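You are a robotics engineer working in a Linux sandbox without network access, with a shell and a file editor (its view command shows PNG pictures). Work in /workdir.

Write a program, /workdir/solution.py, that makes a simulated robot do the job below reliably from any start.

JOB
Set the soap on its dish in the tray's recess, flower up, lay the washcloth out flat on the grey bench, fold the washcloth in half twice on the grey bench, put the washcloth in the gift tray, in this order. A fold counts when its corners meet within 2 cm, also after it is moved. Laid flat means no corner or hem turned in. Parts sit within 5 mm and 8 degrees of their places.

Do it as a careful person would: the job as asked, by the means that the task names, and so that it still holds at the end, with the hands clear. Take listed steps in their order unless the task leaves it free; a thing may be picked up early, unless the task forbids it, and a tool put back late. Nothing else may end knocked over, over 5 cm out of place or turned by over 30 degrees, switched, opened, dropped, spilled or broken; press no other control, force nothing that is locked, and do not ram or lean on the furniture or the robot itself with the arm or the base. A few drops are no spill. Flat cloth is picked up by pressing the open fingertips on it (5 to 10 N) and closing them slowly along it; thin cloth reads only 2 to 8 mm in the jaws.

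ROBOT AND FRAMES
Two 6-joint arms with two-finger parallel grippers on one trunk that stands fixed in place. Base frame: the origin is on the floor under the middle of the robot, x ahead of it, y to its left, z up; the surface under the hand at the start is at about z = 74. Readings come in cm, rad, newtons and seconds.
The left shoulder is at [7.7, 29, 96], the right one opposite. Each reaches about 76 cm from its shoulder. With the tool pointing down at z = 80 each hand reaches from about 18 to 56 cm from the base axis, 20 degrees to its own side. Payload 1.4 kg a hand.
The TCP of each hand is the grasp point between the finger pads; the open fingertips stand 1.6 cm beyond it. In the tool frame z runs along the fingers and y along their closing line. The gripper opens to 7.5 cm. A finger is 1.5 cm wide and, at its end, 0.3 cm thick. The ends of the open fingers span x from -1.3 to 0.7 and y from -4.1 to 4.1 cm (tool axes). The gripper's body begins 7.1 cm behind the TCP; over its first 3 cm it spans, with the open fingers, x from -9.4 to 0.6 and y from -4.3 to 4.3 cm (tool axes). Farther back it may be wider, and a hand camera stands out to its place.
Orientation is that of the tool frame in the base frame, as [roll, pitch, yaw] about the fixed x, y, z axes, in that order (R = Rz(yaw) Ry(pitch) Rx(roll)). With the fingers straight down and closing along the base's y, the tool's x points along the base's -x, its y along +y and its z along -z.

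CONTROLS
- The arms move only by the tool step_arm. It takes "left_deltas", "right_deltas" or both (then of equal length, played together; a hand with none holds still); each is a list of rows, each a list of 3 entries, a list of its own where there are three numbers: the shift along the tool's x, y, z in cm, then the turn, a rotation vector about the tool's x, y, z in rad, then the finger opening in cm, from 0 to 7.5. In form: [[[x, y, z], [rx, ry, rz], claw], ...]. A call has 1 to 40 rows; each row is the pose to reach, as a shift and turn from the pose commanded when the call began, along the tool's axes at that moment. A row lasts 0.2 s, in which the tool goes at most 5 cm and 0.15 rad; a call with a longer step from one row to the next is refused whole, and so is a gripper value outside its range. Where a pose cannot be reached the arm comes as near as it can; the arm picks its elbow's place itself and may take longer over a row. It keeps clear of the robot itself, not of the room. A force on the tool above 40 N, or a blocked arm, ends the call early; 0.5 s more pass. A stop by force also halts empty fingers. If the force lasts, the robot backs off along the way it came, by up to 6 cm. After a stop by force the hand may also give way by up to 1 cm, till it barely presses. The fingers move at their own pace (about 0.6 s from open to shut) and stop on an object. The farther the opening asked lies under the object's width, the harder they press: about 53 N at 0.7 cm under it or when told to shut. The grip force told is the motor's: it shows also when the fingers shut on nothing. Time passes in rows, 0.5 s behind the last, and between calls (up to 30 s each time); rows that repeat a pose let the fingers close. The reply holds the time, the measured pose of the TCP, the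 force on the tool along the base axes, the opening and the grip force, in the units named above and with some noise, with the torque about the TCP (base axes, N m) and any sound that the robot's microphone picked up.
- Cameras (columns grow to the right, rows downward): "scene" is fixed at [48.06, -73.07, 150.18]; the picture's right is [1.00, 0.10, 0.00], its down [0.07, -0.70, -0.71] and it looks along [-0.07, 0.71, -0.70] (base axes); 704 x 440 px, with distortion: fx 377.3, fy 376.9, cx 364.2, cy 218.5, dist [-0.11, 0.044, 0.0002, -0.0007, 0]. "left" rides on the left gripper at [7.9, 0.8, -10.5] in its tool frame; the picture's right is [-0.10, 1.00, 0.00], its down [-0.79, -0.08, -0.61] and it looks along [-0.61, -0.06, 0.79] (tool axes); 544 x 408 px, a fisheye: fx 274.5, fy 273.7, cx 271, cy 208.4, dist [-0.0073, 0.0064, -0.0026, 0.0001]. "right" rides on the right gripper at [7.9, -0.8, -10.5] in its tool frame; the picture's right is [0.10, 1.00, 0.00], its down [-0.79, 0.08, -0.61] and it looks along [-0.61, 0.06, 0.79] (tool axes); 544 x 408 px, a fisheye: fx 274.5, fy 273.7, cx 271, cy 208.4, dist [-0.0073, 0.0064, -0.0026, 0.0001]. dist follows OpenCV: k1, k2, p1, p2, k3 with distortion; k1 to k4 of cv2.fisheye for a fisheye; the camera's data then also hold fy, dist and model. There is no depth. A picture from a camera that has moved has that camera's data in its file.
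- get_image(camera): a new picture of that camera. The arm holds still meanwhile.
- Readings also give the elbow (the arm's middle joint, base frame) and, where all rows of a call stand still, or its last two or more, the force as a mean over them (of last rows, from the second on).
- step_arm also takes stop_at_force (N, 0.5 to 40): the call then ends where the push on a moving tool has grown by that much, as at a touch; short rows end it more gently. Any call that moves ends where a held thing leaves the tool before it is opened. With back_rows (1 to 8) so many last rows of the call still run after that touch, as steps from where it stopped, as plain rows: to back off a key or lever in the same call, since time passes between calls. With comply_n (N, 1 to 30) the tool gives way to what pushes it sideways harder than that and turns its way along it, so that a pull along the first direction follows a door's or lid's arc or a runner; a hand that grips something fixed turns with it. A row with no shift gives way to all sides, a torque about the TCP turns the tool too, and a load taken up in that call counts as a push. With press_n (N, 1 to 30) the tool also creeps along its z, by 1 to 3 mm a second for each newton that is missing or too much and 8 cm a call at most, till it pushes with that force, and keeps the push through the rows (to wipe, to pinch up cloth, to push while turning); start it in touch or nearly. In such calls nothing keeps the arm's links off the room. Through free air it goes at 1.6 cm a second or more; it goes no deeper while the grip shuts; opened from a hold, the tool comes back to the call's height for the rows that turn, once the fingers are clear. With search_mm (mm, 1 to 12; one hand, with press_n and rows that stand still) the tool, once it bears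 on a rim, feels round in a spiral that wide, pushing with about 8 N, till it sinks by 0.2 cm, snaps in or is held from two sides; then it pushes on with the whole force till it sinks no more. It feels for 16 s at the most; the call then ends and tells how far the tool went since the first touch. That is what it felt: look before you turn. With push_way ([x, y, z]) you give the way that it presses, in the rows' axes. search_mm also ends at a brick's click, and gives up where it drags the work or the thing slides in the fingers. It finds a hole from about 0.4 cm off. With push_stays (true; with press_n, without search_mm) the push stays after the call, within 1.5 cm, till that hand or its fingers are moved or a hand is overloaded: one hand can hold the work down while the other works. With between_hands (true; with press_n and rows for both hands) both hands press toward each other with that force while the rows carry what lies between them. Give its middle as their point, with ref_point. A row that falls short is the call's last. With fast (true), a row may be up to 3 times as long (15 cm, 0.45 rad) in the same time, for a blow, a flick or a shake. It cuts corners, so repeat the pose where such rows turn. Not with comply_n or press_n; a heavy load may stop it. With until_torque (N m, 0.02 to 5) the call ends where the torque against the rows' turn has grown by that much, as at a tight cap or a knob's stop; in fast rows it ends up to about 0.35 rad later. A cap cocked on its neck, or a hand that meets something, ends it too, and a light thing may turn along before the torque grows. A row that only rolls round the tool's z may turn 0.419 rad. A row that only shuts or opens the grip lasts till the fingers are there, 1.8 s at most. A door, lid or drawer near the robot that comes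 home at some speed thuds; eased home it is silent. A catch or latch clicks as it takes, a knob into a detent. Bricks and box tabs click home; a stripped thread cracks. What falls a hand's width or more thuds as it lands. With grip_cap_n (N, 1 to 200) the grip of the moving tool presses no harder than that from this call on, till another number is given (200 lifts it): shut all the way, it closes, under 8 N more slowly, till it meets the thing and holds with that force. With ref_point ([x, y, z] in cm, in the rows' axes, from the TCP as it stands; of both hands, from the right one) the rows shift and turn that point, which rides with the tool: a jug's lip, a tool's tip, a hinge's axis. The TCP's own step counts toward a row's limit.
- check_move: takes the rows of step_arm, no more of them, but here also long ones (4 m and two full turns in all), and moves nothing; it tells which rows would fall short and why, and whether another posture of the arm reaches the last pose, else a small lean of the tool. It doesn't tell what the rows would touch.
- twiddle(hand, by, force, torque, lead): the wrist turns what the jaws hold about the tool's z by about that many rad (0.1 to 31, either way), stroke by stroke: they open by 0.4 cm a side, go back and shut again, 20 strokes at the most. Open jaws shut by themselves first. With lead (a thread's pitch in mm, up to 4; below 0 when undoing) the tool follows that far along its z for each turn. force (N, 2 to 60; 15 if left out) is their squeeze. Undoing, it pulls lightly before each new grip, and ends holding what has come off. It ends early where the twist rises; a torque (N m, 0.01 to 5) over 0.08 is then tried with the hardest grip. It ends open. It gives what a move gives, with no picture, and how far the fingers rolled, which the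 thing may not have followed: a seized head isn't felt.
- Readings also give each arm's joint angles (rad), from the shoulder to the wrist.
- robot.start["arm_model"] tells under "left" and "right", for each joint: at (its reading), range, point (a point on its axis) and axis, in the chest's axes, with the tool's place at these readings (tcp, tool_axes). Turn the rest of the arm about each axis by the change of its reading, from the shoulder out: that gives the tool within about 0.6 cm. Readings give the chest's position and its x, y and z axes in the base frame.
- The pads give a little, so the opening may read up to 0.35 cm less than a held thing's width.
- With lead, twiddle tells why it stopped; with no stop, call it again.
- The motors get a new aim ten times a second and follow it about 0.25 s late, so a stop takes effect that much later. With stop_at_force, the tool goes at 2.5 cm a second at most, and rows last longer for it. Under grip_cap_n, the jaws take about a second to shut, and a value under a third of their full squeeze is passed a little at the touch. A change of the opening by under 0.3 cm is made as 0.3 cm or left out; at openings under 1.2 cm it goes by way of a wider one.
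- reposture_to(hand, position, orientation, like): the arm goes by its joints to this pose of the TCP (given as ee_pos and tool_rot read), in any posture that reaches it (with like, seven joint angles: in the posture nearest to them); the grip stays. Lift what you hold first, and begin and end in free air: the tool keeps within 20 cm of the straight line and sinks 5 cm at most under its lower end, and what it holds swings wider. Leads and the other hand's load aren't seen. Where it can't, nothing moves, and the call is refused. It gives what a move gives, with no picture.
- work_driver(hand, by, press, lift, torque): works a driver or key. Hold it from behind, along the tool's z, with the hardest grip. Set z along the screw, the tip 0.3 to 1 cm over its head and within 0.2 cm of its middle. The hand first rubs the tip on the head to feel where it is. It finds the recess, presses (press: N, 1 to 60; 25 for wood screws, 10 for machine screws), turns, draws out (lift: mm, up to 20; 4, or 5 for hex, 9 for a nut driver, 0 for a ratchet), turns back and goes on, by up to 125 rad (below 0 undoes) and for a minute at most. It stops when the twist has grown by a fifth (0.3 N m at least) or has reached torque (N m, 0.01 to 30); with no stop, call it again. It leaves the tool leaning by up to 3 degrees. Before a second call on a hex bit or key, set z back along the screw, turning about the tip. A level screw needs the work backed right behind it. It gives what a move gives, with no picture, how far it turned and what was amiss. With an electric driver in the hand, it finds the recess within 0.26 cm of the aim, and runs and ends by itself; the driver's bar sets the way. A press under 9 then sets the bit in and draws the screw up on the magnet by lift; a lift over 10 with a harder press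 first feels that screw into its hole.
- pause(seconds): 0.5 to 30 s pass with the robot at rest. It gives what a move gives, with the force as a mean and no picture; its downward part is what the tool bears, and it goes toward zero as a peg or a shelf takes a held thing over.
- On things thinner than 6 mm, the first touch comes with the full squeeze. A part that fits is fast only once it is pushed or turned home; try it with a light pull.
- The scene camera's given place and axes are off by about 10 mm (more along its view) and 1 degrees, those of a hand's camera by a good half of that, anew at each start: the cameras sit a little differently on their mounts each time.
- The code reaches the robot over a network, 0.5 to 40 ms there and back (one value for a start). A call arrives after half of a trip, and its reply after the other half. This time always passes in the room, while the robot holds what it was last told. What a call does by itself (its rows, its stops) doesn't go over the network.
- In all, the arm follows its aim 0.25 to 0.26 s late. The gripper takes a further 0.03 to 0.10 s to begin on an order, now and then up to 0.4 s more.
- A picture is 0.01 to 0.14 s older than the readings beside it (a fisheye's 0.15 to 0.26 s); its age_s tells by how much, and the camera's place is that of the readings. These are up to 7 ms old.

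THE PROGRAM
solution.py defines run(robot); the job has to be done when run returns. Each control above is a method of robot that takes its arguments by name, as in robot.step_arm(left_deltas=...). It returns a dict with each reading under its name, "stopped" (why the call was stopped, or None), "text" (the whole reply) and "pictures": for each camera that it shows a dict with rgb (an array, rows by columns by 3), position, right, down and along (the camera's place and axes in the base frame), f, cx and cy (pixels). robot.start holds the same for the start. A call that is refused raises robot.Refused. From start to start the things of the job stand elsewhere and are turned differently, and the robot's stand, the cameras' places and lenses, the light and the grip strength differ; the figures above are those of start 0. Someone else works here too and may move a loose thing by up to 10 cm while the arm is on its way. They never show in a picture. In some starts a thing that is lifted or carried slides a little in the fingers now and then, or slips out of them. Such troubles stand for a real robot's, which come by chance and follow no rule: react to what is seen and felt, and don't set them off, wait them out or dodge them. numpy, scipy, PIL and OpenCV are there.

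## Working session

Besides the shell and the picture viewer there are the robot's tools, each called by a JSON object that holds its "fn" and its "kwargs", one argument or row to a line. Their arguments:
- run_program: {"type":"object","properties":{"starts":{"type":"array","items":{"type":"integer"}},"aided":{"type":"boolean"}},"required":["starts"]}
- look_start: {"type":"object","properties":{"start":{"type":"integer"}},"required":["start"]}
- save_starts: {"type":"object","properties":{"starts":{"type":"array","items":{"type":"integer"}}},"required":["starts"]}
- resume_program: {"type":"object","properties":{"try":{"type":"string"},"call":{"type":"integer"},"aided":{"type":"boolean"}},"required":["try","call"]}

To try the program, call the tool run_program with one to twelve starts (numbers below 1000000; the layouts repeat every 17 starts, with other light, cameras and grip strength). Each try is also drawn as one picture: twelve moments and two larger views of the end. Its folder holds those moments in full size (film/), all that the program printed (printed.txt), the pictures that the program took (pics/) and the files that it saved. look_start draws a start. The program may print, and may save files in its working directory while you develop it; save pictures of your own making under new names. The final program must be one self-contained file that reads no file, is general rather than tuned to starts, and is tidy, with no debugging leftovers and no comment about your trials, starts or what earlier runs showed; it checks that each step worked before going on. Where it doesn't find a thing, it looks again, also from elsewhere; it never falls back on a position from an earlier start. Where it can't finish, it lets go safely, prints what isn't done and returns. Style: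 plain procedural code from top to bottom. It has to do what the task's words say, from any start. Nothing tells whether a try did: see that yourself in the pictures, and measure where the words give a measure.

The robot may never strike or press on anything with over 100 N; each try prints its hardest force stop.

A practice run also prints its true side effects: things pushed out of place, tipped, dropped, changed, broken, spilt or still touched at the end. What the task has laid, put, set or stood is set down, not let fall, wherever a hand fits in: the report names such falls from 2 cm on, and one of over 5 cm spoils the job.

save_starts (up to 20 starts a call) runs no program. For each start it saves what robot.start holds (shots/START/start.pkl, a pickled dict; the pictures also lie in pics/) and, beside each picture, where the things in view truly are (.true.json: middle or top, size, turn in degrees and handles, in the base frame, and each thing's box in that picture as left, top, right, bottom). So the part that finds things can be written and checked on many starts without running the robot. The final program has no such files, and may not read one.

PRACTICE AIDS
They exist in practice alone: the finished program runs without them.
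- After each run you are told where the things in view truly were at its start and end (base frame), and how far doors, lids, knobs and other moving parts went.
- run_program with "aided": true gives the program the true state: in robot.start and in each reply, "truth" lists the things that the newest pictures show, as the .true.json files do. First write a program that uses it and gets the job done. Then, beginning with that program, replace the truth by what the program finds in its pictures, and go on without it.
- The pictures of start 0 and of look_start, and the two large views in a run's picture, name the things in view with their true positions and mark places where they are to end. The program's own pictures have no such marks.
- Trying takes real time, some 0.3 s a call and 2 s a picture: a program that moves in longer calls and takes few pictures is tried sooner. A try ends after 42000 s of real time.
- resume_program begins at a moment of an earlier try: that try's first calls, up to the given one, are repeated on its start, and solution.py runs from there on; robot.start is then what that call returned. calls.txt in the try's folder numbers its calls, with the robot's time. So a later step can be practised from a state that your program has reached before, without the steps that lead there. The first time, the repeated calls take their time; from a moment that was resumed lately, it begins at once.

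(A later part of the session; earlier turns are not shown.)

```bash
cd /workdir && cat src/50_things.py src/60_cloth.py
```

```text
# ---------------------------------------------------------------- moving the dish and the soap

WIDTH = {"dish": DISH_SIZE[0], "soap": 2 * SOAP_RADIUS}
GRIP_HEIGHT = 1.1
PITCHES = (0, 6, -6, 12, -12, 18, -18, 24, 30, 36)


def room_around(thing, place):
    """For each point of the bench, the distance to the nearest thing but this one, and to the cloth."""
    view = look("scene")
    cloth = mapped(view, "cloth", BENCH_Z + 1.0) > 0.5
    taken = cloth | (mapped(view, "dish", BENCH_Z + 1.2) > 0.5) | (mapped(view, "soap", BENCH_Z + 1.2) > 0.5)
    taken &= length(MAP - place[:2]) > (5.6 if thing == "dish" else 3.6)
    taken = cv2.morphologyEx(taken.astype(np.uint8), cv2.MORPH_OPEN, np.ones((3, 3), np.uint8)) > 0
    taken |= beyond_box(MAP, world["tray"], TRAY_SIZE) < 0
    world.update(room=distance_to(taken), heap=cv2.morphologyEx(cloth.astype(np.uint8), cv2.MORPH_OPEN, np.ones((9, 9), np.uint8)))


def grips(hand, thing, place, pitch, spare=0.0):
    """The poses of this pitch, with reach to spare, in which a hand holds a thing at a place; the roomiest first."""
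    out = outward(hand, place)
    turns = wrap(place[3] + np.array([90, -90]) - out) if thing == "dish" else np.array([0, 25, -25, 50, -50, 75, -75])
    poses = [np.r_[place[:2], place[2] + GRIP_HEIGHT + abs(pitch) / 150, out + turn, pitch, 0, OPEN] for turn in turns]
    poses = [pose for pose in poses
             if clear_of_beam(pose, spare) and all(reachable(hand, raised(pose, up), margin=spare / 9) for up in (0, 4))]

    def cramped(pose):
        fingers = pose[:2] + np.outer([-4.2, 4.2], across(towards(pose[3])))
        return -min(on_map(world["room"], fingers).min(), 1.5) + abs(pose[3] - out) / 200

    return sorted(poses, key=cramped)


def common_pitch(hand, thing, places, spare):
    """The least pitch with which a hand holds a thing upright at all these places, or None."""
    return next((pitch for pitch in PITCHES if all(grips(hand, thing, place, pitch, spare) for place in places)), None)


def free_places(thing):
    """Places on the bare bench with room for a thing, the nearest to the right arm first."""
    room = np.minimum(world["room"], MAP[..., 0] - max(world["front"], BEAM_FRONT + 2))
    if world["board"] is not None:
        room = np.minimum(room, beyond_box(MAP, world["board"], BOARD_SIZE) + 1.0)
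    points, room = MAP[::6, ::6].reshape(-1, 2), room[::6, ::6].ravel()
    cost = length(points - arms["right"]["base"][:2]).clip(45) + length(points - arms["left"]["base"][:2]).clip(45)
    cost += 4 * np.maximum((7.0 if thing == "dish" else 5.5) - room, 0) + 0.05 * points[:, 1]
    return [np.r_[points[i], BENCH_Z, 0] for i in np.argsort(cost)[:150] if room[i] > (4.5 if thing == "dish" else 3.5)]


def plan_move(thing, place, goal, spare):
    """The next move toward a goal, as hand, pitch and where to set the thing down; None if it is out of reach."""
    direct = common_pitch("right", thing, (place, goal), spare)
    if direct is not None and direct <= 24:
        return "right", direct, goal
    best = (np.inf, None)
    for spot in free_places(thing)[:12] if common_pitch("left", thing, [place], spare) is not None else []:
        for yaw in range(-90, 90, 15) if thing == "dish" else (0,):
            stop = np.r_[spot[:3], yaw]
            second = common_pitch("right", thing, (stop, goal), spare)
            first = None if second is None else common_pitch("left", thing, (place, stop), spare)
            if first is not None and abs(first) + 2 * abs(second) < best[0]:
                best = abs(first) + 2 * abs(second), ("left", first, stop)
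        if best[0] <= 24:
            break
    if direct is not None and 2 * direct <= best[0] + 12:
        return "right", direct, goal
    return best[1]


def draw_nearer(thing, place):
    """Draws a thing that no grip reaches toward the bench's middle, with the fingertips pressed on top of it."""
    hand = min(HANDS, key=lambda hand: length(place[:2] - arms[hand]["base"][:2]))
    out = outward(hand, place)
    middle = np.array([max(world["front"] + 9, 36), 8 * SIDE[hand]])
    ways = [towards(heading(middle - place[:2]) + turn) for turn in (0, 15, -15, 30, -30, 45, -45)]
    room = world["room"] if world["board"] is None else np.minimum(
        world["room"], np.abs(beyond_box(MAP, world["board"], BOARD_SIZE)))
    way = max(ways, key=lambda way: min(on_map(room, [place[:2] + 9 * way])[0], 6.0))
    top = place[2] + (DISH_SLATS if thing == "dish" else SOAP_HEIGHT)
    pose = pitched(hand, np.r_[place[:2], top + 1.2, out, 0, 0, 2.0], most=50)
    if pose is None:
        raise GiveUp(f"the {thing} is out of reach")
    if travel(hand, raised(pose, 3)) or not settle(hand, pose, within=0.3):
        return
    start = aim_of(hand)
    press(hand, 6, [start] * 8 + line(start, shifted(start, 9 * way), step=0.6))
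    lift_off(hand, 5.0, step=2.0)


def holds(hand, thing):
    return abs(opening_of(hand) - WIDTH[thing] + 0.15) < 0.5


def sight_near(hand, thing, place):
    """The place of a thing that is expected close under the hand, or None."""
    view = look(hand)
    found, overlap = fit_thing(view, thing, place)
    if overlap < 0.85 or length(found[:2] - place[:2]) > 2.5:
        found = spot_thing(view, thing)
    if found is None:
        return None
    lying, overlap = fit_thing(view, thing, found, free_height=True)
    return lying if lying[2] > found[2] + 0.9 and overlap > 0.8 else found


def pick_up(hand, thing, place, pitch):
    """Grips a thing and lifts it a little. Tells whether the hand holds it."""
    for _ in range(3):
        poses = grips(hand, thing, place, pitch)
        if not poses:
            return False
        near = length(aim_of(hand)[:2] - place[:2]) < 4 and abs(aim_of(hand)[3] - poses[0][3]) < 20
        if (move if near else travel)(hand, raised(poses[0], 4.0)):
            return False
        expected, place = place, sight_near(hand, thing, place)
        if place is None:
            return False
        if length(place[:2] - expected[:2]) < 1.5:
            break
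    poses = grips(hand, thing, place, pitch)
    if not poses:
        return False
    pose = min(poses, key=lambda pose: abs(pose[3] - aim_of(hand)[3]))
    if not settle(hand, raised(pose, 2.2), within=0.2):
        return False
    blocked = move(hand, shifted(aim_of(hand), pose[:3] - true_tool(hand)[0]), step=0.8)
    if not blocked and true_tool(hand)[0][2] < pose[2] + 0.7:
        settle(hand, pose, tries=1, from_here=True)
        set_opening(hand, 0.0, grip_cap_n=35)
        state["readings"].update(state["robot"].pause(seconds=0.5))
        state["held"] = in_hand(hand, place)
        if holds(hand, thing) and not move(hand, raised(aim_of(hand), 1.5), step=1.0) and holds(hand, thing):
            return True
    release(hand)
    return False


def in_hand(hand, place):
    """A held thing's place from the fingertips, along the hand's heading. The jaws centre and square it."""
    pose = true_pose(hand)
    return np.r_[(place[:2] - pose[:2]) @ towards(pose[3]), 0, place[2] - pose[2], 90]


def check_in_hand(hand, thing):
    """Measures again where the held thing sits in the fingers."""
    view, pose = look(hand), true_pose(hand)
    expected = np.r_[placed(pose[:4], state["held"][:3]), pose[3] + 90]
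    found, overlap = fit_thing(view, thing, expected)
    if overlap > 0.75:
        state["held"] = in_hand(hand, found)
    return view


def release(hand):
    play({hand: [opened(aim_of(hand), opening) for opening in (6.2, 6.8, OPEN, OPEN)]})
    lift_off(hand, 4.5, step=1.5)


def carrying_height(start, goal):
    """How high a thing's foot is carried: over the tray's rim, and over the cloth where that lies in the way."""
    way = np.linspace(start[:2], goal[:2], 40)
    over_cloth = on_map(distance_to(world["heap"] > 0), way).min() < 1.5
    over_tray = beyond_box(way, world["tray"], TRAY_SIZE).min() < 5
    over_others = on_map(world["room"], way).min() < 4
    return max(BENCH_Z + (7.5 if over_cloth else 4.4 if over_tray else 4.0 if over_others else 2.0), goal[2] + 1.5)


def holding_pose(hand, thing, goal, pitch):
    """The pose in which the hand has the held thing at a goal, or None."""
    poses = grips(hand, thing, goal, pitch)
    if not poses:
        return None
    pose = min(poses, key=lambda pose: abs(pose[3] - aim_of(hand)[3]))
    return np.r_[goal[:3] - yawed(pose[3]) @ state["held"][:3], pose[3:6], 0.0]


def bring_over(hand, thing, goal, pitch):
    """Carries the held thing to just above a goal. Gives the picture taken there, or None."""
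    pose, start = holding_pose(hand, thing, goal, pitch), aim_of(hand)
    if pose is None:
        return None
    above = raised(pose, carrying_height(start, goal) - goal[2])
    start[2] = max(start[2], above[2])
    if move(hand, start, above, raised(pose, 1.2), step=2.5) or not holds(hand, thing):
        return None
    return check_in_hand(hand, thing)


def set_down(hand, thing, goal, pitch, within=0.3, feel=False):
    """Lowers the held thing onto its goal, where asked feeling for the recess, and lets go of it."""
    pose = holding_pose(hand, thing, goal, pitch)
    if pose is None or not settle(hand, raised(pose, 1.0), within) or not holds(hand, thing):
        return False
    rows = [aim_of(hand)] * 7
    if feel:
        turns = np.linspace(0, 2.5, 21)
        radii = np.interp(turns, [0, 1.5, 2.25, 2.5], [0, 1, 1, 0])
        rows += [shifted(rows[0], yawed(goal[3])[:2, :2] @ (radius * towards(360 * turn) * [0.4, 0.6]))
                 for turn, radius in zip(turns, radii)] + rows[:2]
    press(hand, 3, rows)
    release(hand)
    return True


def goal_of(thing, tray=None):
    return on_tray(RECESS if thing == "dish" else world["dish"] + UP * DISH_SLATS, tray)


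def set_into_tray(hand, thing, pitch):
    """Sets the held thing down in its place, by where the hand's camera sees the tray."""
    for _ in range(3):
        view = bring_over(hand, thing, goal_of(thing), pitch)
        if view is None:
            return False
        tray, share = refine_box([view], world["tray"], TRAY_SIZE)
        if share > 0.25:
            return set_down(hand, thing, goal_of(thing, tray), pitch, within=0.08, feel=thing == "dish")
        move(hand, raised(aim_of(hand), 12))
        follow_box(look(hand), "tray", TRAY_SIZE)
    return False


def set_on_bench(hand, thing, place, pitch):
    return bring_over(hand, thing, place, pitch) is not None and set_down(hand, thing, place, pitch)


def seated(thing, place):
    """Looks at a thing in the tray from close by and tells whether it sits in its place."""
    goal = goal_of(thing)
    if length(place[:2] - goal[:2]) > 2.0:
        return False
    views = []
    for yaw, pitch in ((0, 0), (60, 10)):
        travel("right", pose_at(goal[:2] + 3 * towards(goal[3] + yaw), goal[2] + 9, goal[3] + yaw, pitch, opening=OPEN))
        views.append(look("right"))
    misses = []
    for view in views:
        tray = refine_box([view], world["tray"], TRAY_SIZE, (10, 6, 3))[0]
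        goal = goal_of(thing, tray)
        place, overlap = fit_thing(view, thing, goal)
        if overlap < 0.7:
            return False
        misses.append(np.r_[(place[:3] - goal[:3]) @ yawed(goal[3]), wrap(place[3] - goal[3], 180)])
    miss = np.mean(misses, 0)
    print(f"the {thing} is {miss[0]:.2f}, {miss[1]:.2f} cm from its place")
    if thing == "dish":
        world["dish"] = RECESS + miss[:3] / 2
    elif not shows_flower(views[-1], place):
        raise GiveUp("the soap does not lie flower up")
    return np.abs(miss[:2]).max() < 0.3 and abs(miss[3]) < 5


def put_in_tray(thing):
    """Brings the dish into the recess, or the soap onto the dish, by as many moves as that takes."""
    spare = 0.8
    for _ in range(12):
        place = find_thing(thing)
        if place is None:
            uncover(thing)
            continue
        room_around(thing, place)
        if seated(thing, place):
            return
        plan = plan_move(thing, place, goal_of(thing), spare)
        if plan is None:
            draw_nearer(thing, place)
            continue
        hand, pitch, stop = plan
        if not pick_up(hand, thing, place, pitch):
            spare = min(spare + 0.3, 1.7)
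            continue
        done = set_into_tray(hand, thing, pitch) if hand == "right" else set_on_bench(hand, thing, stop, pitch)
        if not done and not (holds(hand, thing) and set_on_bench(hand, thing, place, pitch)):
            put_down_here(hand, thing)
    raise GiveUp(f"the {thing} would not sit in its place")


def put_down_here(hand, thing):
    """Ends a move that went wrong: what the hand still holds is lowered till it stands."""
    if holds(hand, thing):
        press(hand, 3, [aim_of(hand)] * 30)
    release(hand)

# ---------------------------------------------------------------- seeing the cloth

CLOTH_Z = BENCH_Z + CLOTH_LAYER
OUTLINE_STEP = 0.25


def cloth_shape(views, z=CLOTH_Z):
    """The cloth's silhouette on a level: its middle, area and outline, and where that outline is truly seen."""
    layers = np.array([mapped(view, "cloth", z) for view in views])
    known = np.isfinite(layers).sum(0)
    mask = (np.nansum(layers, 0) > 0.55 * known) & (known > 0) & (MAP[..., 0] > world["front"] - 4)
    mask = cv2.morphologyEx(mask.astype(np.uint8), cv2.MORPH_CLOSE, np.ones((3, 3), np.uint8))
    count, labels, stats, _ = cv2.connectedComponentsWithStats(mask)
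    if count < 2 or stats[1:, cv2.CC_STAT_AREA].max() * MAP_CELL ** 2 < 25:
        return None
    mask = labels == 1 + stats[1:, cv2.CC_STAT_AREA].argmax()
    contour = max(cv2.findContours(mask.astype(np.uint8), cv2.RETR_EXTERNAL, cv2.CHAIN_APPROX_NONE)[0], key=len)[:, 0]
    points = gaussian_filter1d(MAP[contour[:, 1], contour[:, 0]], 1.5, axis=0, mode="wrap")
    way = np.r_[0, np.cumsum(length(np.diff(points, axis=0)))]
    points = np.array([np.interp(np.arange(0, way[-1], OUTLINE_STEP), way, column) for column in points.T]).T
    area = cv2.contourArea(points.astype(np.float32), oriented=True)
    points = points if area > 0 else points[::-1]
    tangents = unit(np.roll(points, -2, 0) - np.roll(points, 2, 0))
    points = points + MAP_CELL / 2 * tangents @ [[0, -1], [1, 0]]
    return {"points": points, "tangents": tangents, "seen": on_map(distance_to(known == 0), points) > 0.6,
            "middle": MAP[mask].mean(0), "area": abs(area), "mask": mask}


def seen_shape(views, z=CLOTH_Z):
    shape = cloth_shape(views, z)
    if shape is None:
        raise Mishap("the washcloth is not where it was expected")
    return shape


def bends(shape, reach=4.0):
    """At each point of the outline: the angle it makes, the way inward, and how crooked its two edges are."""
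    points, steps = shape["points"], int(reach / OUTLINE_STEP)
    edges, crooked, seen = [], 0.0, shape["seen"].copy()
    for sense in (-1, 1):
        near, far = np.roll(points, 3 * sense, 0), np.roll(points, steps * sense, 0)
        edges.append(unit(far - near))
        for i in range(steps):
            off = np.roll(points, i * sense, 0) - near
            crooked = np.maximum(crooked, np.abs(off[:, 0] * edges[-1][:, 1] - off[:, 1] * edges[-1][:, 0]))
            seen &= np.roll(shape["seen"], i * sense)
    angles = (heading(edges[1].T) - heading(edges[0].T)) % 360
    return angles, unit(edges[0] + edges[1]), np.where(seen, crooked, 9.0)


def farthest(shape, way):
    return shape["points"][np.argmax(shape["points"] @ way)]


def fit_corner(shape, corner, ways, span=7.0):
    """Fits the two edges that leave a corner about along these ways. Gives corner and ways, or None."""
    for reach in (2.5, 1.0, 0.5):
        lines = []
        for way in ways:
            along, off = (shape["points"] - corner) @ way, (shape["points"] - corner) @ across(way)
            near = (shape["seen"] & (along > 1.2) & (along < span) & (np.abs(off) < reach + 0.1 * along)
                    & (np.abs(shape["tangents"] @ way) > 0.8))
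            if near.sum() < 8:
                return None
            slope, shift = np.polyfit(along[near], off[near], 1)
            lines.append((corner + shift * across(way), unit(way + np.clip(slope, -0.35, 0.35) * across(way))))
        (first, first_way), (second, second_way) = lines
        corner = first + first_way * np.linalg.lstsq(np.c_[first_way, -second_way], second - first, rcond=None)[0][0]
    return corner, first_way, second_way


def fit_sheet(shape):
    """The four corners of a silhouette that is about a rectangle: near left, near right, far right, far left."""
    middle, _, turn = cv2.minAreaRect(shape["points"].astype(np.float32))
    ahead = towards(wrap(turn, 90))
    corners = []
    for forth, aside in ((-1, 1), (-1, -1), (1, -1), (1, 1)):
        ways = -forth * ahead, -aside * across(ahead)
        tip = farthest(shape, -ways[0] - ways[1])
        fit = fit_corner(shape, tip, ways)
        corners.append(tip if fit is None or length(fit[0] - tip) > 3 else fit[0])
    return np.array(corners)


def sheet_axes(corners):
    """The way ahead and the way to the left along a sheet's edges."""
    ahead = corners[2] + corners[3] - corners[0] - corners[1]
    left = corners[0] + corners[3] - corners[1] - corners[2]
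    ahead = unit(ahead - across(left))
    return ahead, across(ahead)


def sheet_faults(shape, corners):
    """A sheet's sides (left, near, right, far), and how far its silhouette strays from their outline."""
    outline = corners.astype(np.float32)
    strays = [abs(cv2.pointPolygonTest(outline, tuple(point), True)) for point in shape["points"][shape["seen"]]]
    blunt = max(length(shape["points"] - corner).min() for corner in corners)
    return length(corners - np.roll(corners, 1, 0)), max(strays), blunt


def look_down(place, z=CLOTH_Z):
    """Looks at the bench about a place with both hands' cameras, and gives the cloth's silhouette."""
    x, y = np.clip(place[0] - 7, 26, 52), np.clip(place[1], -22, 18)
    low = {hand: raised(aim_of(hand), 86 - aim_of(hand)[2]) for hand in HANDS if aim_of(hand)[2] < 85}
    if low:
        move_both(low)
    move_both({hand: pose_at([x, y + 14 * SIDE[hand]], 102, 0, opening=OPEN) for hand in HANDS})
    return cloth_shape([look(hand) for hand in HANDS], z)


def measure_sheet(place, z=CLOTH_Z):
    """The corners, sides and faults of the cloth, which lies about at a place."""
    shape = look_down(place, z)
    if shape is None:
        raise Mishap("the washcloth is not where it was laid")
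    corners = fit_sheet(shape)
    return (corners, *sheet_faults(shape, corners))


def find_cloth():
    """The cloth's silhouette, wherever it lies."""
    park(*HANDS)
    shape = cloth_shape([check_boxes()], BENCH_Z + 1.5)
    for place in ([] if shape is None else [shape["middle"]]) + [(45, 0), (45, -25), (58, 10)]:
        shape = look_down(place)
        if shape is not None and length(shape["middle"] - place) > 8:
            shape = look_down(shape["middle"])
        if shape is not None:
            return shape
    raise GiveUp("the washcloth was not found")


def find_lane():
    """The y of the middle and of the left side of the bare strip between the tray and the board."""
    near = (world["front"] + 2 < MAP[..., 0]) & (MAP[..., 0] < max(world["front"] + 34, 57))
    right = MAP[near & (beyond_box(MAP, world["tray"], TRAY_SIZE) < 0), 1].max(initial=-40)
    board = np.zeros_like(near) if world["board"] is None else beyond_box(MAP, world["board"], BOARD_SIZE) < 0
    left = MAP[near & board & (MAP[..., 1] > right), 1].min(initial=right + 42)
    return max((left + right) / 2, right + CLOTH_SIDE / 2 + 1.5), left
```

```bash
cd /workdir && cat src/70_spread.py src/80_fold.py
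```

```text
# ---------------------------------------------------------------- taking hold of the cloth

AHEAD, LEFT = np.array([1.0, 0.0]), np.array([0.0, 1.0])
CLOTH_GRIP = 45
HEM_DEPTH, HEM_ASIDE, HEM_PITCH = 3.3, 1.3, 24
TIP_DEPTH = 3.6


def holds_cloth(hand):
    return opening_of(hand) > 0.12


def pinch(hand, place, yaw, opening):
    """Presses the open fingertips on the cloth and closes them along it. Tells whether they hold it."""
    level = level_under("cloth", np.asarray(place)) + CLOTH_LAYER
    pose = pitched(hand, pose_at(place, level + 1.0, yaw, opening=opening))
    if pose is None or travel(hand, raised(pose, 3), height=level + 8) or not settle(hand, pose, 0.25, tries=2):
        return False
    openings = [opening] * 8 + list(np.arange(opening - 0.5, 1.4, -0.5)) + [0] * 3
    press(hand, 8, [opened(aim_of(hand), opening) for opening in openings], grip_cap_n=CLOTH_GRIP)
    lift_off(hand, 2.0)
    return holds_cloth(hand)


def scoop(hand, edge, inward, yaw, pitch, layers, depth):
    """One fingertip pins the cloth, the other pushes its edge up against it. Tells whether they hold it."""
    thickness = CLOTH_LAYER * layers - 0.08
    pinned = edge + depth * inward
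    sense = np.sign(inward @ across(towards(yaw)))

    def closed_to(opening):
        roll = np.degrees(np.arcsin(min(thickness / np.clip(opening, 1.5, depth), 0.35)))
        return pose_at(pinned - inward * opening / 2, BENCH_Z + 1.0 + thickness / 2, yaw, pitch, sense * roll, opening)

    openings = np.arange(depth + 1.3, 1.2, -0.4)
    for opening in openings[[0, -1]]:
        pose = pitched(hand, closed_to(opening))
        if pose is None:
            return False
        pitch = pose[4]
    first = closed_to(openings[0])
    if not settle(hand, first, within=0.2, tries=2):
        return False
    slack = aim_of(hand) - first
    rows = [first] * 8 + [closed_to(opening) for opening in openings[1:]] + [opened(closed_to(0.4 * layers), 0)] * 3
    press(hand, 8, [row + slack for row in rows], grip_cap_n=CLOTH_GRIP)
    lift_off(hand, 2.0)
    return opening_of(hand) > 0.12 + 0.2 * (layers - 1)


def take_edge(hand, corner, inward, sideways, aside, yaw, pitch=0.0, layers=1, depth=HEM_DEPTH):
    """Takes the cloth by an edge, so far aside from its corner, after a close look at that corner."""
    for _ in range(3):
        above = pose_at(corner + 1.5 * inward + aside * sideways, BENCH_Z + 7, yaw, pitch, opening=OPEN)
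        travel(hand, above, height=BENCH_Z + 7)
        shape = seen_shape([look(hand)], BENCH_Z + 0.7 * CLOTH_LAYER * layers)
        fit = fit_corner(shape, corner, (inward, sideways), span=max(7.0, aside + 3))
        corner, edge_way = (corner, sideways) if fit is None else (fit[0], fit[2])
        if scoop(hand, corner + aside * edge_way, inward, yaw, pitch, layers, depth):
            return
        let_go({hand: -inward})
    raise Mishap(f"the {hand} hand did not get hold of the washcloth's edge")


def carry(paths, step=3.0):
    """Takes the hands that hold the cloth through these poses."""
    legs = zip(*[zip([aim_of(hand)] + goals, goals) for hand, goals in paths.items()])
    rows = {hand: [] for hand in paths}
    for leg in legs:
        count = max(len(line(start, goal, step)) for start, goal in leg)
        for hand, (start, goal) in zip(paths, leg):
            rows[hand] += list(np.linspace(start, goal, count + 1)[1:])
    if play(rows) or not all(holds_cloth(hand) for hand in paths):
        raise Mishap("the washcloth slipped from the fingers")


def arrive(goals):
    """Works off what the joints' friction has left of the way to these poses."""
    misses = {hand: goal[:3] - true_tool(hand)[0] for hand, goal in goals.items()}
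    if 0.15 < max(length(miss) for miss in misses.values()) < 2.5:
        move_both({hand: shifted(aim_of(hand), 0.8 * miss) for hand, miss in misses.items()})


def let_go(ways, opening=7.0):
    """Opens the hands, each giving way to the side on which the held hem is to fall, and rises."""
    play({hand: [opened(shifted(aim_of(hand), way * gap / 2), gap) for gap in np.linspace(0, opening, 5)[1:]]
          + [opened(shifted(aim_of(hand), way * opening / 2), opening)] * 2 for hand, way in ways.items()})
    move_both({hand: raised(aim_of(hand), 7) for hand in ways}, step=2.0)


def abreast(stations, middle, width, turns):
    """Poses for both hands, side by side at each x and z, with their own yaw and pitch."""
    return {hand: [pose_at([x, middle + SIDE[hand] * width / 2], z, *turns[hand]) for x, z in stations] for hand in HANDS}


# ---------------------------------------------------------------- laying the cloth out flat

def likely_corners(shape, hint, missed):
    """Points of the cloth's outline with their ways inward, those most like a corner first."""
    angles, inward, crooked = bends(shape)
    points = shape["points"]
    reach = length(points - arms["right"]["base"][:2])
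    merit = length(points - shape["middle"]) / 5 - np.abs(angles - 88) / 20 - np.minimum(crooked, 1.0) / 0.3
    merit -= reach / 12 + np.maximum(reach - 55, 0) / 2 + np.maximum(world["front"] - points[:, 0], 0)
    merit -= sum(length(points - tip) < 3 for tip in missed) * 1.5
    if hint is not None:
        merit += 6 * ramp(length(points - hint), 4.0, 1.0)
    return [(points[i], inward[i] if 45 < angles[i] < 150 else unit(shape["middle"] - points[i])) for i in np.argsort(-merit)]


def reached_yaw(hand, place, yaw):
    """This yaw or the opposite one, whichever the hand reaches a place on the bench with, or None."""
    out = outward(hand, place)
    turns = sorted(wrap(yaw - out + np.array([0, 180])), key=abs)
    return next((out + turn for turn in turns if pitched(hand, pose_at(place, BENCH_Z + 1.2, out + turn)) is not None), None)


def take_a_corner(hint=None, lies_open=False):
    """The right hand takes the likeliest corner. Gives the yaw at which the cloth hangs ahead and to the left."""
    missed = []
    for attempt in range(6):
        shape = find_cloth()
        park("left")
        for tip, way in likely_corners(shape, hint, missed):
            clear = beyond_box(tip - 1.5 * way, world["tray"], TRAY_SIZE) > 2 and (tip - 1.5 * way)[0] > world["front"] + 1.5
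            yaw = reached_yaw("right", tip + 1.5 * way, heading(way) + 90)
            if clear and yaw is not None and (lies_open or attempt > 1):
                travel("right", pose_at(tip + 1.5 * way, BENCH_Z + 7, yaw, opening=OPEN))
                held, yaw = scoop("right", tip, way, yaw, 0.0, 1, TIP_DEPTH), -45.0
                break
            place = tip + (2.3 + 0.3 * attempt) * way
            yaw = reached_yaw("right", place, heading(way))
            if yaw is not None:
                held, yaw = pinch("right", place, yaw, 3.5 + 0.5 * attempt), 45.0 if towards(yaw) @ way > 0 else -55.0
                break
        else:
            break
        if held:
            if beyond_box(tip, world["tray"], TRAY_SIZE) < 0:
                high = raised(aim_of("right"), 30)
                carry({"right": [high, shifted(high, 22 * LEFT)]})
            return yaw
        missed.append(tip)
        let_go({"right": 0 * way})
    raise Mishap("no corner of the washcloth could be taken")


def sight_trail(place, way):
    """Looks at the trailing cloth with the left hand's camera. Gives its silhouette and its tip."""
    for _ in range(2):
        move("left", pose_at(place - 6 * AHEAD, 99, -10, opening=OPEN))
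        shape = seen_shape([look("left")])
        at = np.argmax(shape["points"] @ way)
        place = shape["points"][at] - 2 * AHEAD
        if np.roll(shape["seen"], 12 - at)[:25].all():
            break
    return shape, shape["points"][at]


def trail_out(middle, hint):
    """Hangs the cloth by a corner and trails it onto the bench, so that the opposite corner lies open."""
    x = max(world["front"] + 15, 42)
    yaw = take_a_corner(hint)
    for _ in range(4):
        stations = ((0, 95), (12, 116), (11, 111), (-14, 88), (-19, 86))
        carry({"right": [pose_at([x, middle + y], z, yaw + 20 * (y < 0)) for y, z in stations]})
        shape, tip = sight_trail(np.array([x, middle + 15]), LEFT)
        trail = length(tip - [x, middle - 19])
        print(f"the cloth trails {trail:.1f} cm")
        if trail > 31.5:
            return yaw, shape
        # What hangs lowest is a corner: trailed the other way, it comes to lie before the right hand.
        park("left")
        stations = ((-9, 116), (-12, BENCH_Z + trail + 2), (9, 84), (14, 77))
        carry({"right": [pose_at([x - 2, middle + y], z, 20) for y, z in stations]})
        let_go({"right": 0 * LEFT}, 4.0)
        yaw = take_a_corner(farthest(find_cloth(), -LEFT), lies_open=True)
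    raise Mishap("the washcloth would not hang from a corner")


def take_beside_tip(shape):
    """The left hand takes the trailing cloth on its far edge, a hand's width from the tip."""
    for attempt in range(3):
        at = np.argmax(shape["points"] @ LEFT) - int((7.0 - attempt) / OUTLINE_STEP)
        inward = across(unit(shape["points"][(at + 6) % len(shape["points"])] - shape["points"][at - 6]))
        place = shape["points"][at] + 1.5 * inward
        yaw = min(wrap(heading(inward) - 20, 180) + 20, outward("left", place) + 100)
        if pinch("left", place, yaw, 4.0 + attempt):
            return
        let_go({"left": 0 * inward})
        shape = sight_trail(place, LEFT)[0]
    raise Mishap("the left hand did not get hold of the washcloth")


def take_neighbouring_corner(middle, yaw):
    """Lays the cloth down doubled askew, which frees a corner next to the held one, and takes that."""
    end = np.clip(world["front"] + 29, 52, 59)
    turns = {"left": (0, 0), "right": (yaw + 5, 0)}
    carry(abreast([(42, 100)], middle, 28.5, turns))
    carry(abreast([(end - 24, 101), (end - 5, 82), (end, 76.5)], middle, 30.5, turns))
    let_go({"left": 0 * LEFT}, 3.0)
    move("left", pose_at([end - 17, middle + 4], 96, -20, opening=OPEN))
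    shape, held = seen_shape([look("left")]), true_tool("right")[0][:2]
    angles, _, crooked = bends(shape)
    span = length(shape["points"] - held)
    merit = -shape["points"][:, 0] / 3 - np.abs(angles - 90) / 20 - np.minimum(crooked, 1.0) / 0.25 - np.abs(span - 26.5) / 2
    best = np.argmax(merit)
    print(f"the next corner makes {angles[best]:.0f} degrees, {span[best]:.1f} cm from the held one")
    if not (55 < angles[best] < 130 and 20 < span[best] < 31):
        raise Mishap("no second corner of the washcloth came free")
    corner = shape["points"][best]
    to_held = unit(held - corner)
    take_edge("left", corner, across(to_held), to_held, HEM_ASIDE, heading(to_held))


def lay_toward_robot(middle, width, turns):
    """Lifts the cloth by two neighbouring corners, brushes its hem back and lays it down. Gives its middle."""
    end = max(world["front"] + 3.5, 26) + HEM_DEPTH + 0.5
    start = max(np.mean([aim_of(hand)[0] for hand in HANDS]), end + 10)
    carry(abreast([(start, 100), (end + 30, 104), (end + 32, 104)] + [(end + 32, 104)] * 6, middle, width - 0.5, turns))
    carry(abreast([(end + 31, 100), (end + 24, 97.5), (end + 3, 77.5), (end, 75.4)], middle, width, turns), step=2.2)
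    let_go({hand: -AHEAD * (turns[hand][1] == HEM_PITCH) for hand in HANDS}, 6.0)
    return np.array([end + CLOTH_SIDE / 2 - HEM_DEPTH, middle])


def take_near_corners(corners):
    ahead, left = sheet_axes(corners)
    for hand, corner in zip(HANDS, corners):
        take_edge(hand, corner, ahead, -SIDE[hand] * left, HEM_ASIDE, heading(ahead) - 90 * SIDE[hand], HEM_PITCH)


def lay_flat():
    """Lays the cloth out flat between tray and board, from however it lies. Gives its corners."""
    check_boxes()
    middle = find_lane()[0]
    yaw, shape = trail_out(middle, world.pop("corner", None))
    take_beside_tip(shape)
    take_neighbouring_corner(middle, yaw)
    by_hems = {hand: (-90 * SIDE[hand], HEM_PITCH) for hand in HANDS}
    place = lay_toward_robot(middle, 25.0, dict(by_hems, right=(yaw, 14 * (yaw > 0))))
    for attempt in range(4):
        corners, sides, strays, blunt = measure_sheet(place)
        print(f"laid out with sides {sides.round(1)}, straying {strays:.1f} cm, blunt by {blunt:.1f} cm")
        if attempt > 0 and sides.min() > CLOTH_SIDE - 1.5 and strays < 1.3 and blunt < 1.2:
            return corners
        if attempt == 3 or sides[1] < 21 or sides.min() < 16:
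            break
        take_near_corners(corners)
        apart = length(true_tool("left")[0] - true_tool("right")[0])
        place = lay_toward_robot(middle, min(CLOTH_SIDE - 2 * HEM_ASIDE + 0.3, apart + 3.5), by_hems)
    raise Mishap("the washcloth did not come to lie flat")


def uncover(thing):
    """Lifts the cloth off a thing that may lie under it and puts it down clear of that."""
    hidden = find_cloth()["middle"]
    yaw = take_a_corner()
    carry({"right": [pose_at([max(world["front"] + 12, 40), find_lane()[0] - 4], z, yaw) for z in (98, 117)]})
    view = look("scene")
    found = spot_thing(view, thing)
    room = np.min([length(MAP - (hidden if found is None else found[:2])) - 6, MAP[..., 0] - world["front"],
                   beyond_box(MAP, world["tray"], TRAY_SIZE)], 0)
    if world["board"] is not None:
        room = np.minimum(room, beyond_box(MAP, world["board"], BOARD_SIZE) + 2)
    reach = length(MAP - arms["right"]["base"][:2])
    pile = MAP.reshape(-1, 2)[np.argmax(room - np.maximum(reach - 60, 0) - 50 * (MAP[..., 1] < world["tray"][1]))]
    ends = [pile + 11 * towards(outward("right", pile) + turn) for turn in range(90, 271, 15)]
    end = max(ends, key=lambda end: on_map(room, [end])[0])
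    carry({"right": [pose_at(pile, 117, yaw), pose_at(pile, 87, yaw), pose_at(end, BENCH_Z + 2, yaw)]})
    let_go({"right": 0 * end}, 4.0)

# ---------------------------------------------------------------- folding the cloth and laying it in

# A hem that is let go falls this much beyond its depth; the first fold is laid askew by half of what the
# inner layer gains on the outer in the second.
HEM_FALL, FIRST_SKEW = 1.0, 0.7
END_DEPTH, END_ASIDE, END_FALL = 4.0, 5.5, -0.1
STACK_DEPTH, STACK_ASIDE = 4.5, 6.0
HALF = CLOTH_SIDE / 2


def sight_corner(hand, ways, layers):
    """The corner that the held flap is to come down on, and the ways of its edges."""
    shape = seen_shape([look(hand)], BENCH_Z + 0.7 * CLOTH_LAYER * layers)
    low = shape["points"][shape["seen"] & (length(shape["points"] - aim_of(hand)[:2]) < 20)]
    fit = fit_corner(shape, low[np.argmin(low @ (ways[0] + ways[1]))], ways) if len(low) else None
    if fit is None:
        raise Mishap("the corner to fold onto is not seen")
    return fit


def fold_in_half(corners):
    """Folds the near edge onto the far one, with both hands. Gives the corners of the doubled cloth."""
    ahead, left = sheet_axes(corners)
    take_near_corners(corners)
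    far = corners[2:, 0].mean() - 5
    back = np.clip(far - max(world["front"] + 19, 49), 0, aim_of("left")[0] - 26)
    lifted = {hand: pose_at(aim_of(hand)[:2] - back * ahead, 83, *aim_of(hand)[3:5]) for hand in HANDS}
    carry({hand: [pose, shifted(pose, np.r_[(far - back - 11 - pose[0]) * ahead, -1])] for hand, pose in lifted.items()}, step=1.5)
    targets = [sight_corner(hand, (-ahead, -SIDE[hand] * left), 1)[0] for hand in HANDS]
    left = unit(targets[0] - targets[1])
    ahead = -across(left)
    middle = np.mean(targets, 0) - (HEM_DEPTH + HEM_FALL) * ahead - FIRST_SKEW * left
    width = length(aim_of("left")[:2] - aim_of("right")[:2])
    paths = {hand: [pose_at(middle + SIDE[hand] * width / 2 * left - short * ahead, z, heading(ahead) - 90 * SIDE[hand], HEM_PITCH)
                    for short, z in ((2.5, 80), (0.5, 77.5), (0, 75.6))] for hand in HANDS}
    carry(paths, step=1.2)
    arrive({hand: path[-1] for hand, path in paths.items()})
    let_go({hand: ahead for hand in HANDS})
    corners, sides, strays, blunt = measure_sheet(middle - 3 * ahead, BENCH_Z + 0.5)
    print(f"folded once with sides {sides.round(1)}, straying {strays:.1f} cm, blunt by {blunt:.1f} cm")
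    if np.abs(sides - [HALF, CLOTH_SIDE, HALF, CLOTH_SIDE]).max() > 1.8:
        raise Mishap("the first fold is not true")
    return corners


def fold_again(corners):
    """Folds the left end onto the right one, with the left hand. Gives the corners of the stack."""
    ahead, left = sheet_axes(corners)
    park("right")
    end = corners[2, 1] + 6
    back = max(min(find_lane()[1] - HALF - 1.5, -2) - end, 0)
    last = pitched("left", pose_at(corners[2] + (6 + back + END_DEPTH - 2) * left - (END_ASIDE - 1) * ahead, 76, heading(ahead)))
    pitch = 30 if last is None else last[4]
    take_edge("left", corners[3], -left, -ahead, END_ASIDE, heading(ahead), pitch, layers=2, depth=END_DEPTH)
    pose = pose_at(aim_of("left")[:2] + back * left, 83, *aim_of("left")[3:5])
    carry({"left": [pose, shifted(pose, np.r_[(end + back + 12 - pose[1]) * left, -0.5])]}, step=1.5)
    corner, left, _ = sight_corner("left", (left, -ahead), 2)
    ahead = -across(left)
    goal = corner + (END_DEPTH + END_FALL) * left - END_ASIDE * ahead
    path = [pose_at(goal + short * left, z, heading(ahead), pose[4]) for short, z in ((2.5, 80.5), (0.5, 78), (0, 76.3))]
    carry({"left": path}, step=1.2)
    arrive({"left": path[-1]})
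    let_go({"left": -left}, OPEN)
    corners, sides, strays, blunt = measure_sheet(corner + HALF / 2 * (left - ahead), BENCH_Z + 1.0)
    print(f"folded twice with sides {sides.round(1)}, straying {strays:.1f} cm, blunt by {blunt:.1f} cm")
    if np.abs(sides - HALF).max() > 2.5:
        raise Mishap("the second fold is not true")
    return corners


def lay_in_tray(corners):
    """Takes all four layers by their open side and lays the stack into the compartment."""
    ahead, left = sheet_axes(corners)
    park(*HANDS)
    check_boxes()
    middle = on_tray(COMPARTMENT)
    tray_left = across(towards(middle[3]))
    over = middle[:2] + (HALF / 2 - STACK_ASIDE) * towards(middle[3])
    last = pitched("right", pose_at(over - (HALF / 2 - STACK_DEPTH - 0.5) * tray_left, middle[2] + 2.0, middle[3], roll=8))
    if last is None:
        raise GiveUp("the tray is out of reach")
    take_edge("right", corners[2], left, -ahead, STACK_ASIDE, heading(ahead), last[4], layers=4, depth=STACK_DEPTH)
    pose = aim_of("right")
    path = [shifted(pose, np.r_[2 * left, 5]), pose_at(pose[:2] + 4 * left, 95, pose[3], pose[4])]
    path += [pose_at(over + 6.5 * tray_left, z, middle[3], last[4]) for z in (95, 86.5)]
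    carry({"right": path + [last]}, step=1.8)
    let_go({"right": -0.6 * tray_left}, 6.0)
    move("right", pose_at(middle[:2] - 1.5 * towards(middle[3]), 94, middle[3], opening=OPEN))
    shape = seen_shape([look("right")], middle[2] + 1.0)
    corners = fit_sheet(shape)
    sides, strays, blunt = sheet_faults(shape, corners)
    print(f"laid in with sides {sides.round(1)}, straying {strays:.1f} cm, blunt by {blunt:.1f} cm")
    if np.abs(sides - HALF).max() > 2.5 or beyond_box(corners, middle, np.full(2, COMPARTMENT_SIDE)).max() > 0.3:
        raise Mishap("the folded washcloth does not lie neatly in the tray")


# ---------------------------------------------------------------- the job

CLOTH_ATTEMPTS = 6


def free_hands():
    """Lowers what the hands still hold to the bench, lets go and draws them back."""
    holding = [hand for hand in HANDS if 0.12 < opening_of(hand) < 2.5]
    if holding:
        middle = find_lane()[0]
        width = length(aim_of("left")[:2] - aim_of("right")[:2]) if len(holding) == 2 else 0.0
        for z in (max(aim_of(holding[0])[2], 88), BENCH_Z + 4):
            move_both({hand: np.r_[world["front"] + 16, middle + SIDE[hand] * min(width, 24) / 2, z, aim_of(hand)[3:5], 0, 0]
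                       for hand in holding})
    play({hand: [opened(aim_of(hand), OPEN)] * 3 for hand in HANDS})
    park(*HANDS)


def pack_cloth():
    for _ in range(CLOTH_ATTEMPTS):
        try:
            lay_in_tray(fold_again(fold_in_half(lay_flat())))
            return
        except Mishap as mishap:
            print(f"starting over with the washcloth: {mishap}")
            free_hands()
    raise GiveUp("the washcloth would not come out right")


def run(robot):
    begin(robot)
    to_do = ["dish in the recess", "soap on the dish", "washcloth laid flat, folded twice and in the tray"]
    try:
        calibrate()
        for thing in ("dish", "soap"):
            put_in_tray(thing)
            to_do.pop(0)
        pack_cloth()
        to_do.pop(0)
    except (GiveUp, Mishap, robot.Refused) as trouble:
        print(f"stopped: {trouble}")
    free_hands()
    print("not done: " + "; ".join(to_do) if to_do else "all done")
```

```bash
cd /workdir && cat dev/d4.py dev/d3.py dev/harness.py dev/mk.py dev/off.py
```

```text
_calibrate = calibrate
def calibrate():
    k = key_of(state['robot'])
    if k in CALS:
        load_cal(pickle.loads(CALS[k])); move_both({h: opened(rest_pose(h), OPEN) for h in HANDS})
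        world['tray'][3] = wrap(world['tray'][3], 180); world['front'] = find_front_edge(look('scene'))
    else:
        _calibrate(); pickle.dump((k, cal_state()), open('cal.pkl', 'wb'))
RNG = None
def own(): return np.array(truth('washcloth')['own_corners'])
def rel(ahead):
    C = own()[DEV['order']]; return np.c_[(C[1:, :2] - C[0, :2]) @ np.c_[ahead, across(ahead)], C[1:, 2] - C[0, 2]]
def spread_xy():
    C = own()[:, :2]; return length(C[:, None] - C).max()
def pictures(name, z=0.0, yaw0=0.0):
    c = own()[:, :2].mean(0); views = []
    for i, (yaw, pitch, off, h) in enumerate(((0, 25, -1, 81), (-45, 20, -1, 81), (0, 0, 1, 88), (90, 0, 5, 83), (90, 25, 0, 81))):
        try:
            pose = pose_at(c + off * towards(yaw0 + yaw), h + z, yaw0 + yaw, pitch, opening=OPEN)
            (travel if i == 0 else move)('right', pose)
            tag(f'{name}_p{i}'); views.append(look('right'))
        except GiveUp as e: print('pic', i, e)
    return views
_let_go = let_go
def let_go(ways, opening=7.0):
    if DEV['stack'] and DEV['stack'][-1] in ('fold_again', 'fold_in_half'):
        for h in ways:
            tag('before_release'); look(h); print('release', h, true_pose(h))
    _let_go(ways, opening)
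def put(last, inward, mode):
    if 'press' in mode:
        press('right', 8, [aim_of('right')] * 8)
    roll = np.radians(last[5])
    if last[5] > 20:
        start = aim_of('right'); up = np.r_[-inward * np.sin(roll), np.cos(roll)]; side = np.r_[inward * np.cos(roll), np.sin(roll)]
        rows = [opened(shifted(start, side * g / 2), g) for g in (1.5, 2.5, 3.2, 3.2, 3.2)]
        rows += [shifted(rows[-1], np.r_[-inward * d, 0.25 * d]) for d in (0.8, 1.6, 2.4, 3.2)]
        play({'right': rows}); move('right', shifted(aim_of('right'), up * 6), step=1.5); lift_off('right', 2, step=2)
    else:
        _let_go({'right': -inward}, 5.2)
def transport(corners, n, tray=False):
    ahead, left = sheet_axes(corners)
    aside, depth = RNG.choice([3.5, 6.0, 8.0]), RNG.choice([3.5, 4.5, 5.5])
    mode = RNG.choice(['plain', 'press', 'press', 'roll', 'rollpress']); drag = RNG.choice([0, 3])
    if tray: aside, depth, mode, drag = 7.0, 4.5, 'press', 3
    before = rel(ahead)
    middle = on_tray(COMPARTMENT) if tray else np.r_[max(world['front'] + 14, 42), find_lane()[0] + 1, BENCH_Z, RNG.uniform(-8, 8)]
    tl = across(towards(middle[3]))
    over = middle[:2] + (HALF / 2 - aside) * towards(middle[3])
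    roll = 40 if 'roll' in mode else 8
    last = pitched('right', pose_at(over - (HALF / 2 - depth - 0.3) * tl, middle[2] + 2.0, middle[3], roll=roll))
    take_edge('right', corners[2], left, -ahead, aside, heading(ahead), last[4], layers=4, depth=depth)
    gap = opening_of('right'); pose = aim_of('right'); r = 15.5 - depth
    path = [shifted(pose, np.r_[2 * left, 5]), pose_at(pose[:2] + 5 * left, 90 + 4 * tray, pose[3], pose[4])]
    path += [pose_at(last[:2] + (r + drag) * tl, z, middle[3], last[4]) for z in (90 + 4 * tray, middle[2] + r + 1.5)]
    carry({'right': path}, step=1.8)
    if n == 0: tag('hang'); look('right'); look('scene')
    arc = [pose_at(last[:2] + (r + drag) * (1 - np.sin(a)) * tl, last[2] + (r - 1) * np.cos(a), middle[3], last[4], roll * np.sin(a)) for a in np.radians([20, 40, 60, 75, 90])]
    carry({'right': arc}, step=1.5)
    if n == 0: tag('down'); look('right'); look('scene')
    put(last, tl, mode)
    views = pictures(f't{n}' + 'tray' * tray, 3.0 * tray, middle[3]) if (n < 2 or tray) else []
    if not tray:
        travel('right', pose_at(middle[:2] - [2, 0], 97, 0, opening=OPEN)); tag(f'after{n}'); shape = seen_shape([look('right')], BENCH_Z + 1.2); corners = fit_sheet(shape)
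        new = sheet_axes(corners)[0]
    else: new = towards(middle[3])
    print('TRANSPORT', n, tray, aside, depth, mode, drag, 'pitch', last[4], 'gap', gap, 'before', before.round(1).tolist(), 'after', rel(new).round(1).tolist(), 'spread', round(spread_xy(), 1))
    return corners
def smooth(corners):
    c = own()[:, :2].mean(0); ahead, left = sheet_axes(corners); before = rel(ahead)
    pose = pitched('right', pose_at(c - 2.2 * ahead + 2.2 * left, 78, heading(ahead) + 45, opening=2.5))
    travel('right', pose); press('right', 8, [aim_of('right')] * 15); lift_off('right', 6); tag('smoothed'); look('right')
    print('SMOOTH before', before.round(1).tolist(), 'after', rel(ahead).round(1).tolist())
def pack_cloth():
    global RNG
    RNG = np.random.default_rng(int(state['robot'].start['pictures']['scene']['f'] * 100)); count = 0
    for attempt in range(3):
        try:
            corners = fold_again(fold_in_half(lay_flat()))
            DEV['order'] = np.argsort(own()[:, 2])
            print('FOLDED', rel(sheet_axes(corners)[0]).round(1).tolist(), 'spread', round(spread_xy(), 1))
            park('left'); pictures('fold2')
            for n in range(6):
                if spread_xy() > 4.5: break
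                if n == 5 or state['readings']['time_s'] > 800:
                    break
                corners = transport(corners, n); count += 1
                if n == 1: smooth(corners)
            if count >= 3 or state['readings']['time_s'] > 650:
                check_boxes(); transport(corners, 9, True); return
            world['corner'] = own()[:, :2].mean(0)
        except Mishap as mishap:
            print(f"starting over with the washcloth: {mishap}")
            free_hands()
        if state['readings']['time_s'] > 700: return
_calibrate = calibrate
def calibrate():
    k = key_of(state['robot'])
    if k in CALS:
        load_cal(pickle.loads(CALS[k])); move_both({h: opened(rest_pose(h), OPEN) for h in HANDS})
        world['tray'][3] = wrap(world['tray'][3], 180); world['front'] = find_front_edge(look('scene'))
    else:
        _calibrate(); pickle.dump((k, cal_state()), open('cal.pkl', 'wb'))
CLOTH_ATTEMPTS = 2

# ================================================================ DEV HARNESS
import re, builtins, os, pickle, traceback, time
np.set_printoptions(precision=1, suppress=True, linewidth=200)
DEV = {'tag': '', 'views': [], 'truth': {}, 'calls': 0, 'log': [], 'odd': []}
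def print(*a):
    with open('out.txt', 'a') as f: builtins.print('[%.0f #%d]' % (state.get('readings', {}).get('time_s', 0), DEV['calls']), *a, file=f)
def tag(t): DEV['tag'] = t
def _truth(r):
    t = r.get('truth')
    if isinstance(t, dict): t = t.get('things')
    for x in t or []: DEV['truth'][x['name']] = x
def truth(n): return DEV['truth'].get(n)
class Proxy:
    def __init__(s, r): s.r = r; s.start = r.start; s.Refused = r.Refused; _truth(r.start)
    def __getattr__(s, n):
        def f(**k):
            DEV['calls'] += 1
            r = getattr(s.r, n)(**k); _truth(r)
            if r.get('stopped'): print('STOPPED', DEV['tag'], r['stopped'], {a: b for a, b in k.items() if 'deltas' not in a})
            odd = [l for l in r.get('text', '').splitlines() if not re.match(r'(time_s|left_|right_|chest|left joints|right joints|picture|truth|scene:|left:|right:)', l)]
            if odd and n != 'get_image' and not r.get('stopped'): DEV['odd'].append((DEV['calls'], DEV['tag'], odd))
            if any('short' in l or 'reach' in l for l in odd): print('ODD', DEV['tag'], ' / '.join(odd)[:300])
            if n != 'get_image': DEV['log'].append((DEV['calls'], DEV['tag'], {a: b for a, b in r.items() if a not in ('pictures', 'truth', 'text')}))
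            return r
        return f
_make_view = make_view
def make_view(camera, picture):
    v = _make_view(camera, picture)
    who = '>'.join(DEV['stack'])
    DEV['views'].append(dict(camera=camera, picture=picture, readings={a: b for a, b in state['readings'].items() if a not in ('pictures', 'truth', 'text')},
        tag=DEV['tag'] or who, who=who, truth=dict(DEV['truth']), call=DEV['calls'], world=pickle.loads(pickle.dumps(world))))
    return v
def cal_state():
    return dict(arms={h: {k: arms[h][k] for k in ('errors', 'tip', 'mount') if k in arms[h]} for h in HANDS}, scene=state.get('scene_errors'), tint=state['bench_tint'], world=dict(world))
def load_cal(c):
    for h in HANDS:
        arms[h].update(c['arms'][h]); set_errors(h, arms[h]['errors']); take_bearings(h)
    state.update(scene_errors=c['scene'], bench_tint=c['tint']); world.update(c['world'])
def key_of(robot): return '%.2f_%.1f_%.1f' % (robot.start['pictures']['scene']['f'], *robot.start['pictures']['scene']['position'][:2])
def quick_cal():
    k = key_of(state['robot'])
    if k in CALS:
        load_cal(pickle.loads(CALS[k])); move_both({h: opened(rest_pose(h), OPEN) for h in HANDS})
    else:
        calibrate(); pickle.dump((k, cal_state()), open('cal.pkl', 'wb'))
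def corners(t=''):
    c = truth('washcloth'); C = np.array(c['own_corners'])
    print(t, 'corners', C.tolist(), 'open', c['lies_open'], 'top', c['top_z'], 'sides', length(C - np.roll(C, 1, 0)))
    return C
def _traced(name):
    f = globals()[name]
    def g(*a, **k):
        DEV['stack'].append(name); DEV['tag'] = '>'.join(DEV['stack'][-3:])
        try:
            r = f(*a, **k)
            if name in HOOK and DEV['truth']: HOOK[name](r, *a)
            if name in ('pick_up', 'set_down', 'pinch', 'scoop', 'plan_move', 'draw_nearer'):
                print('.', name, a[0], r if name != 'plan_move' else r and (r[:2], r[2].round(1).tolist()), *([opening_of(a[0])] if a[0] in HANDS else []))
            return r
        finally:
            DEV['stack'].pop(); DEV['tag'] = '>'.join(DEV['stack'][-3:])
    globals()[name] = g
def _seated(r, thing, *a):
    if not DEV['views'][-1]['who'].endswith('seated'): return
    t = truth('wooden gift tray'); d = truth('soap dish' if thing == 'dish' else 'round soap'); y = wrap(t['yaw'], 180)
    print('TRUE', thing, r, np.round((np.array(d['centre'][:2]) - t['centre'][:2]) @ yawed(y)[:2, :2] - RECESS[:2], 2).tolist(), d['foot_top_z'][0], 'tilt', d['tilt'])
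def _sheet(*a):
    c = truth('washcloth'); C = np.array(c['own_corners']); D = length(C[:, None] - C)
    print('TRUE cloth', C.tolist(), 'open', c['lies_open'], 'top', c['top_z'], 'gaps', np.sort(D[np.triu_indices(4, 1)]))
HOOK = {'seated': _seated, 'measure_sheet': _sheet, 'lay_in_tray': _sheet} if True else {}
DEV['stack'] = []
for _n in 'set_into_tray calibrate find_thing pick_up set_down seated draw_nearer plan_move uncover pinch scoop take_edge take_a_corner trail_out take_beside_tip take_neighbouring_corner lay_toward_robot lay_flat measure_sheet sight_corner fold_in_half fold_again lay_in_tray find_cloth check_in_hand'.split():
    if _n in globals(): _traced(_n)
_run = globals().get('run')
def run(robot):
    r = Proxy(robot)
    try:
        if 'exp' in globals():
            begin(r); exp(r)
        else: _run(r)
    except Exception:
        print(traceback.format_exc()[-1500:])
    finally:
        pickle.dump(dict(views=DEV['views'], cal=cal_state(), start={a: b for a, b in robot.start.items() if a != 'pictures'}, log=DEV['log'], odd=DEV['odd']), open('log.pkl', 'wb'))
import sys,glob,pickle,os
os.chdir('/workdir')
s=''.join(open(f).read() for f in sorted(glob.glob('src/*.py')))
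if len(sys.argv)>1:
    s+=open('dev/harness.py').read()
    cals={};starts={}
    for f in sorted(glob.glob('runs/*/cal.pkl')):
        k,c=pickle.load(open(f,'rb')); cals[k]=pickle.dumps(c); starts[k]=int(f.split('start')[1].split('/')[0])
    if sys.argv[1]!='log':
        s+='CALS=%r\nSTARTS=%r\n'%(cals,starts)+open(sys.argv[1]).read()
open('solution.py','w').write(s); compile(s,'solution.py','exec')
"""offline: from off import *; V=load('runs/006_start0') -> views (made lazily)"""
import sys,pickle,glob,os,time
os.chdir('/workdir')
exec(''.join(open(f).read() for f in sorted(glob.glob('src/*.py'))))
np.set_printoptions(precision=2,suppress=True,linewidth=200)
from sheet import sheet
class _R: pass
def load(run):
    L=pickle.load(open((run if run.startswith('runs') else 'runs/'+run)+'/log.pkl','rb')); r=_R(); r.start=L['start']; begin(r); c=L['cal']
    for h in HANDS: arms[h].update(c['arms'][h]); set_errors(h,arms[h]['errors'])
    state.update(bench_tint=c['tint']); world.update(c['world'])
    if c['scene'] is not None: state['scene_errors']=c['scene']
    return L['views']
def mv(e):
    state['readings']=e['readings']; v=make_view(e['camera'],e['picture']); v['e']=e; return v
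def top(e,centre,half=30,cell=0.15,z=74.3,marks=True):
    v=e if 'eye' in e else mv(e); e=v['e']; g=make_grid(np.array(centre)-half,np.array(centre)+half,cell)[::-1,::-1]
    im=np.nan_to_num(top_view(v,e['picture']['rgb'][:,:,::-1].astype(np.float32),g,z)).astype(np.uint8).copy()
    px=lambda p:tuple(int(x) for x in((g[0,0]-np.array(p)[:2])/cell)[::-1])
    t=e['truth'].get('washcloth')
    if t and marks:
        for i,c in enumerate(t['own_corners']):
            q=on_level(v,project(v,np.array(c))[None],z)[0]; cv2.circle(im,px(q),3,(0,0,255),-1); cv2.putText(im,str(i),px(q),0,.6,(0,255,255),2)
    return im,px
```

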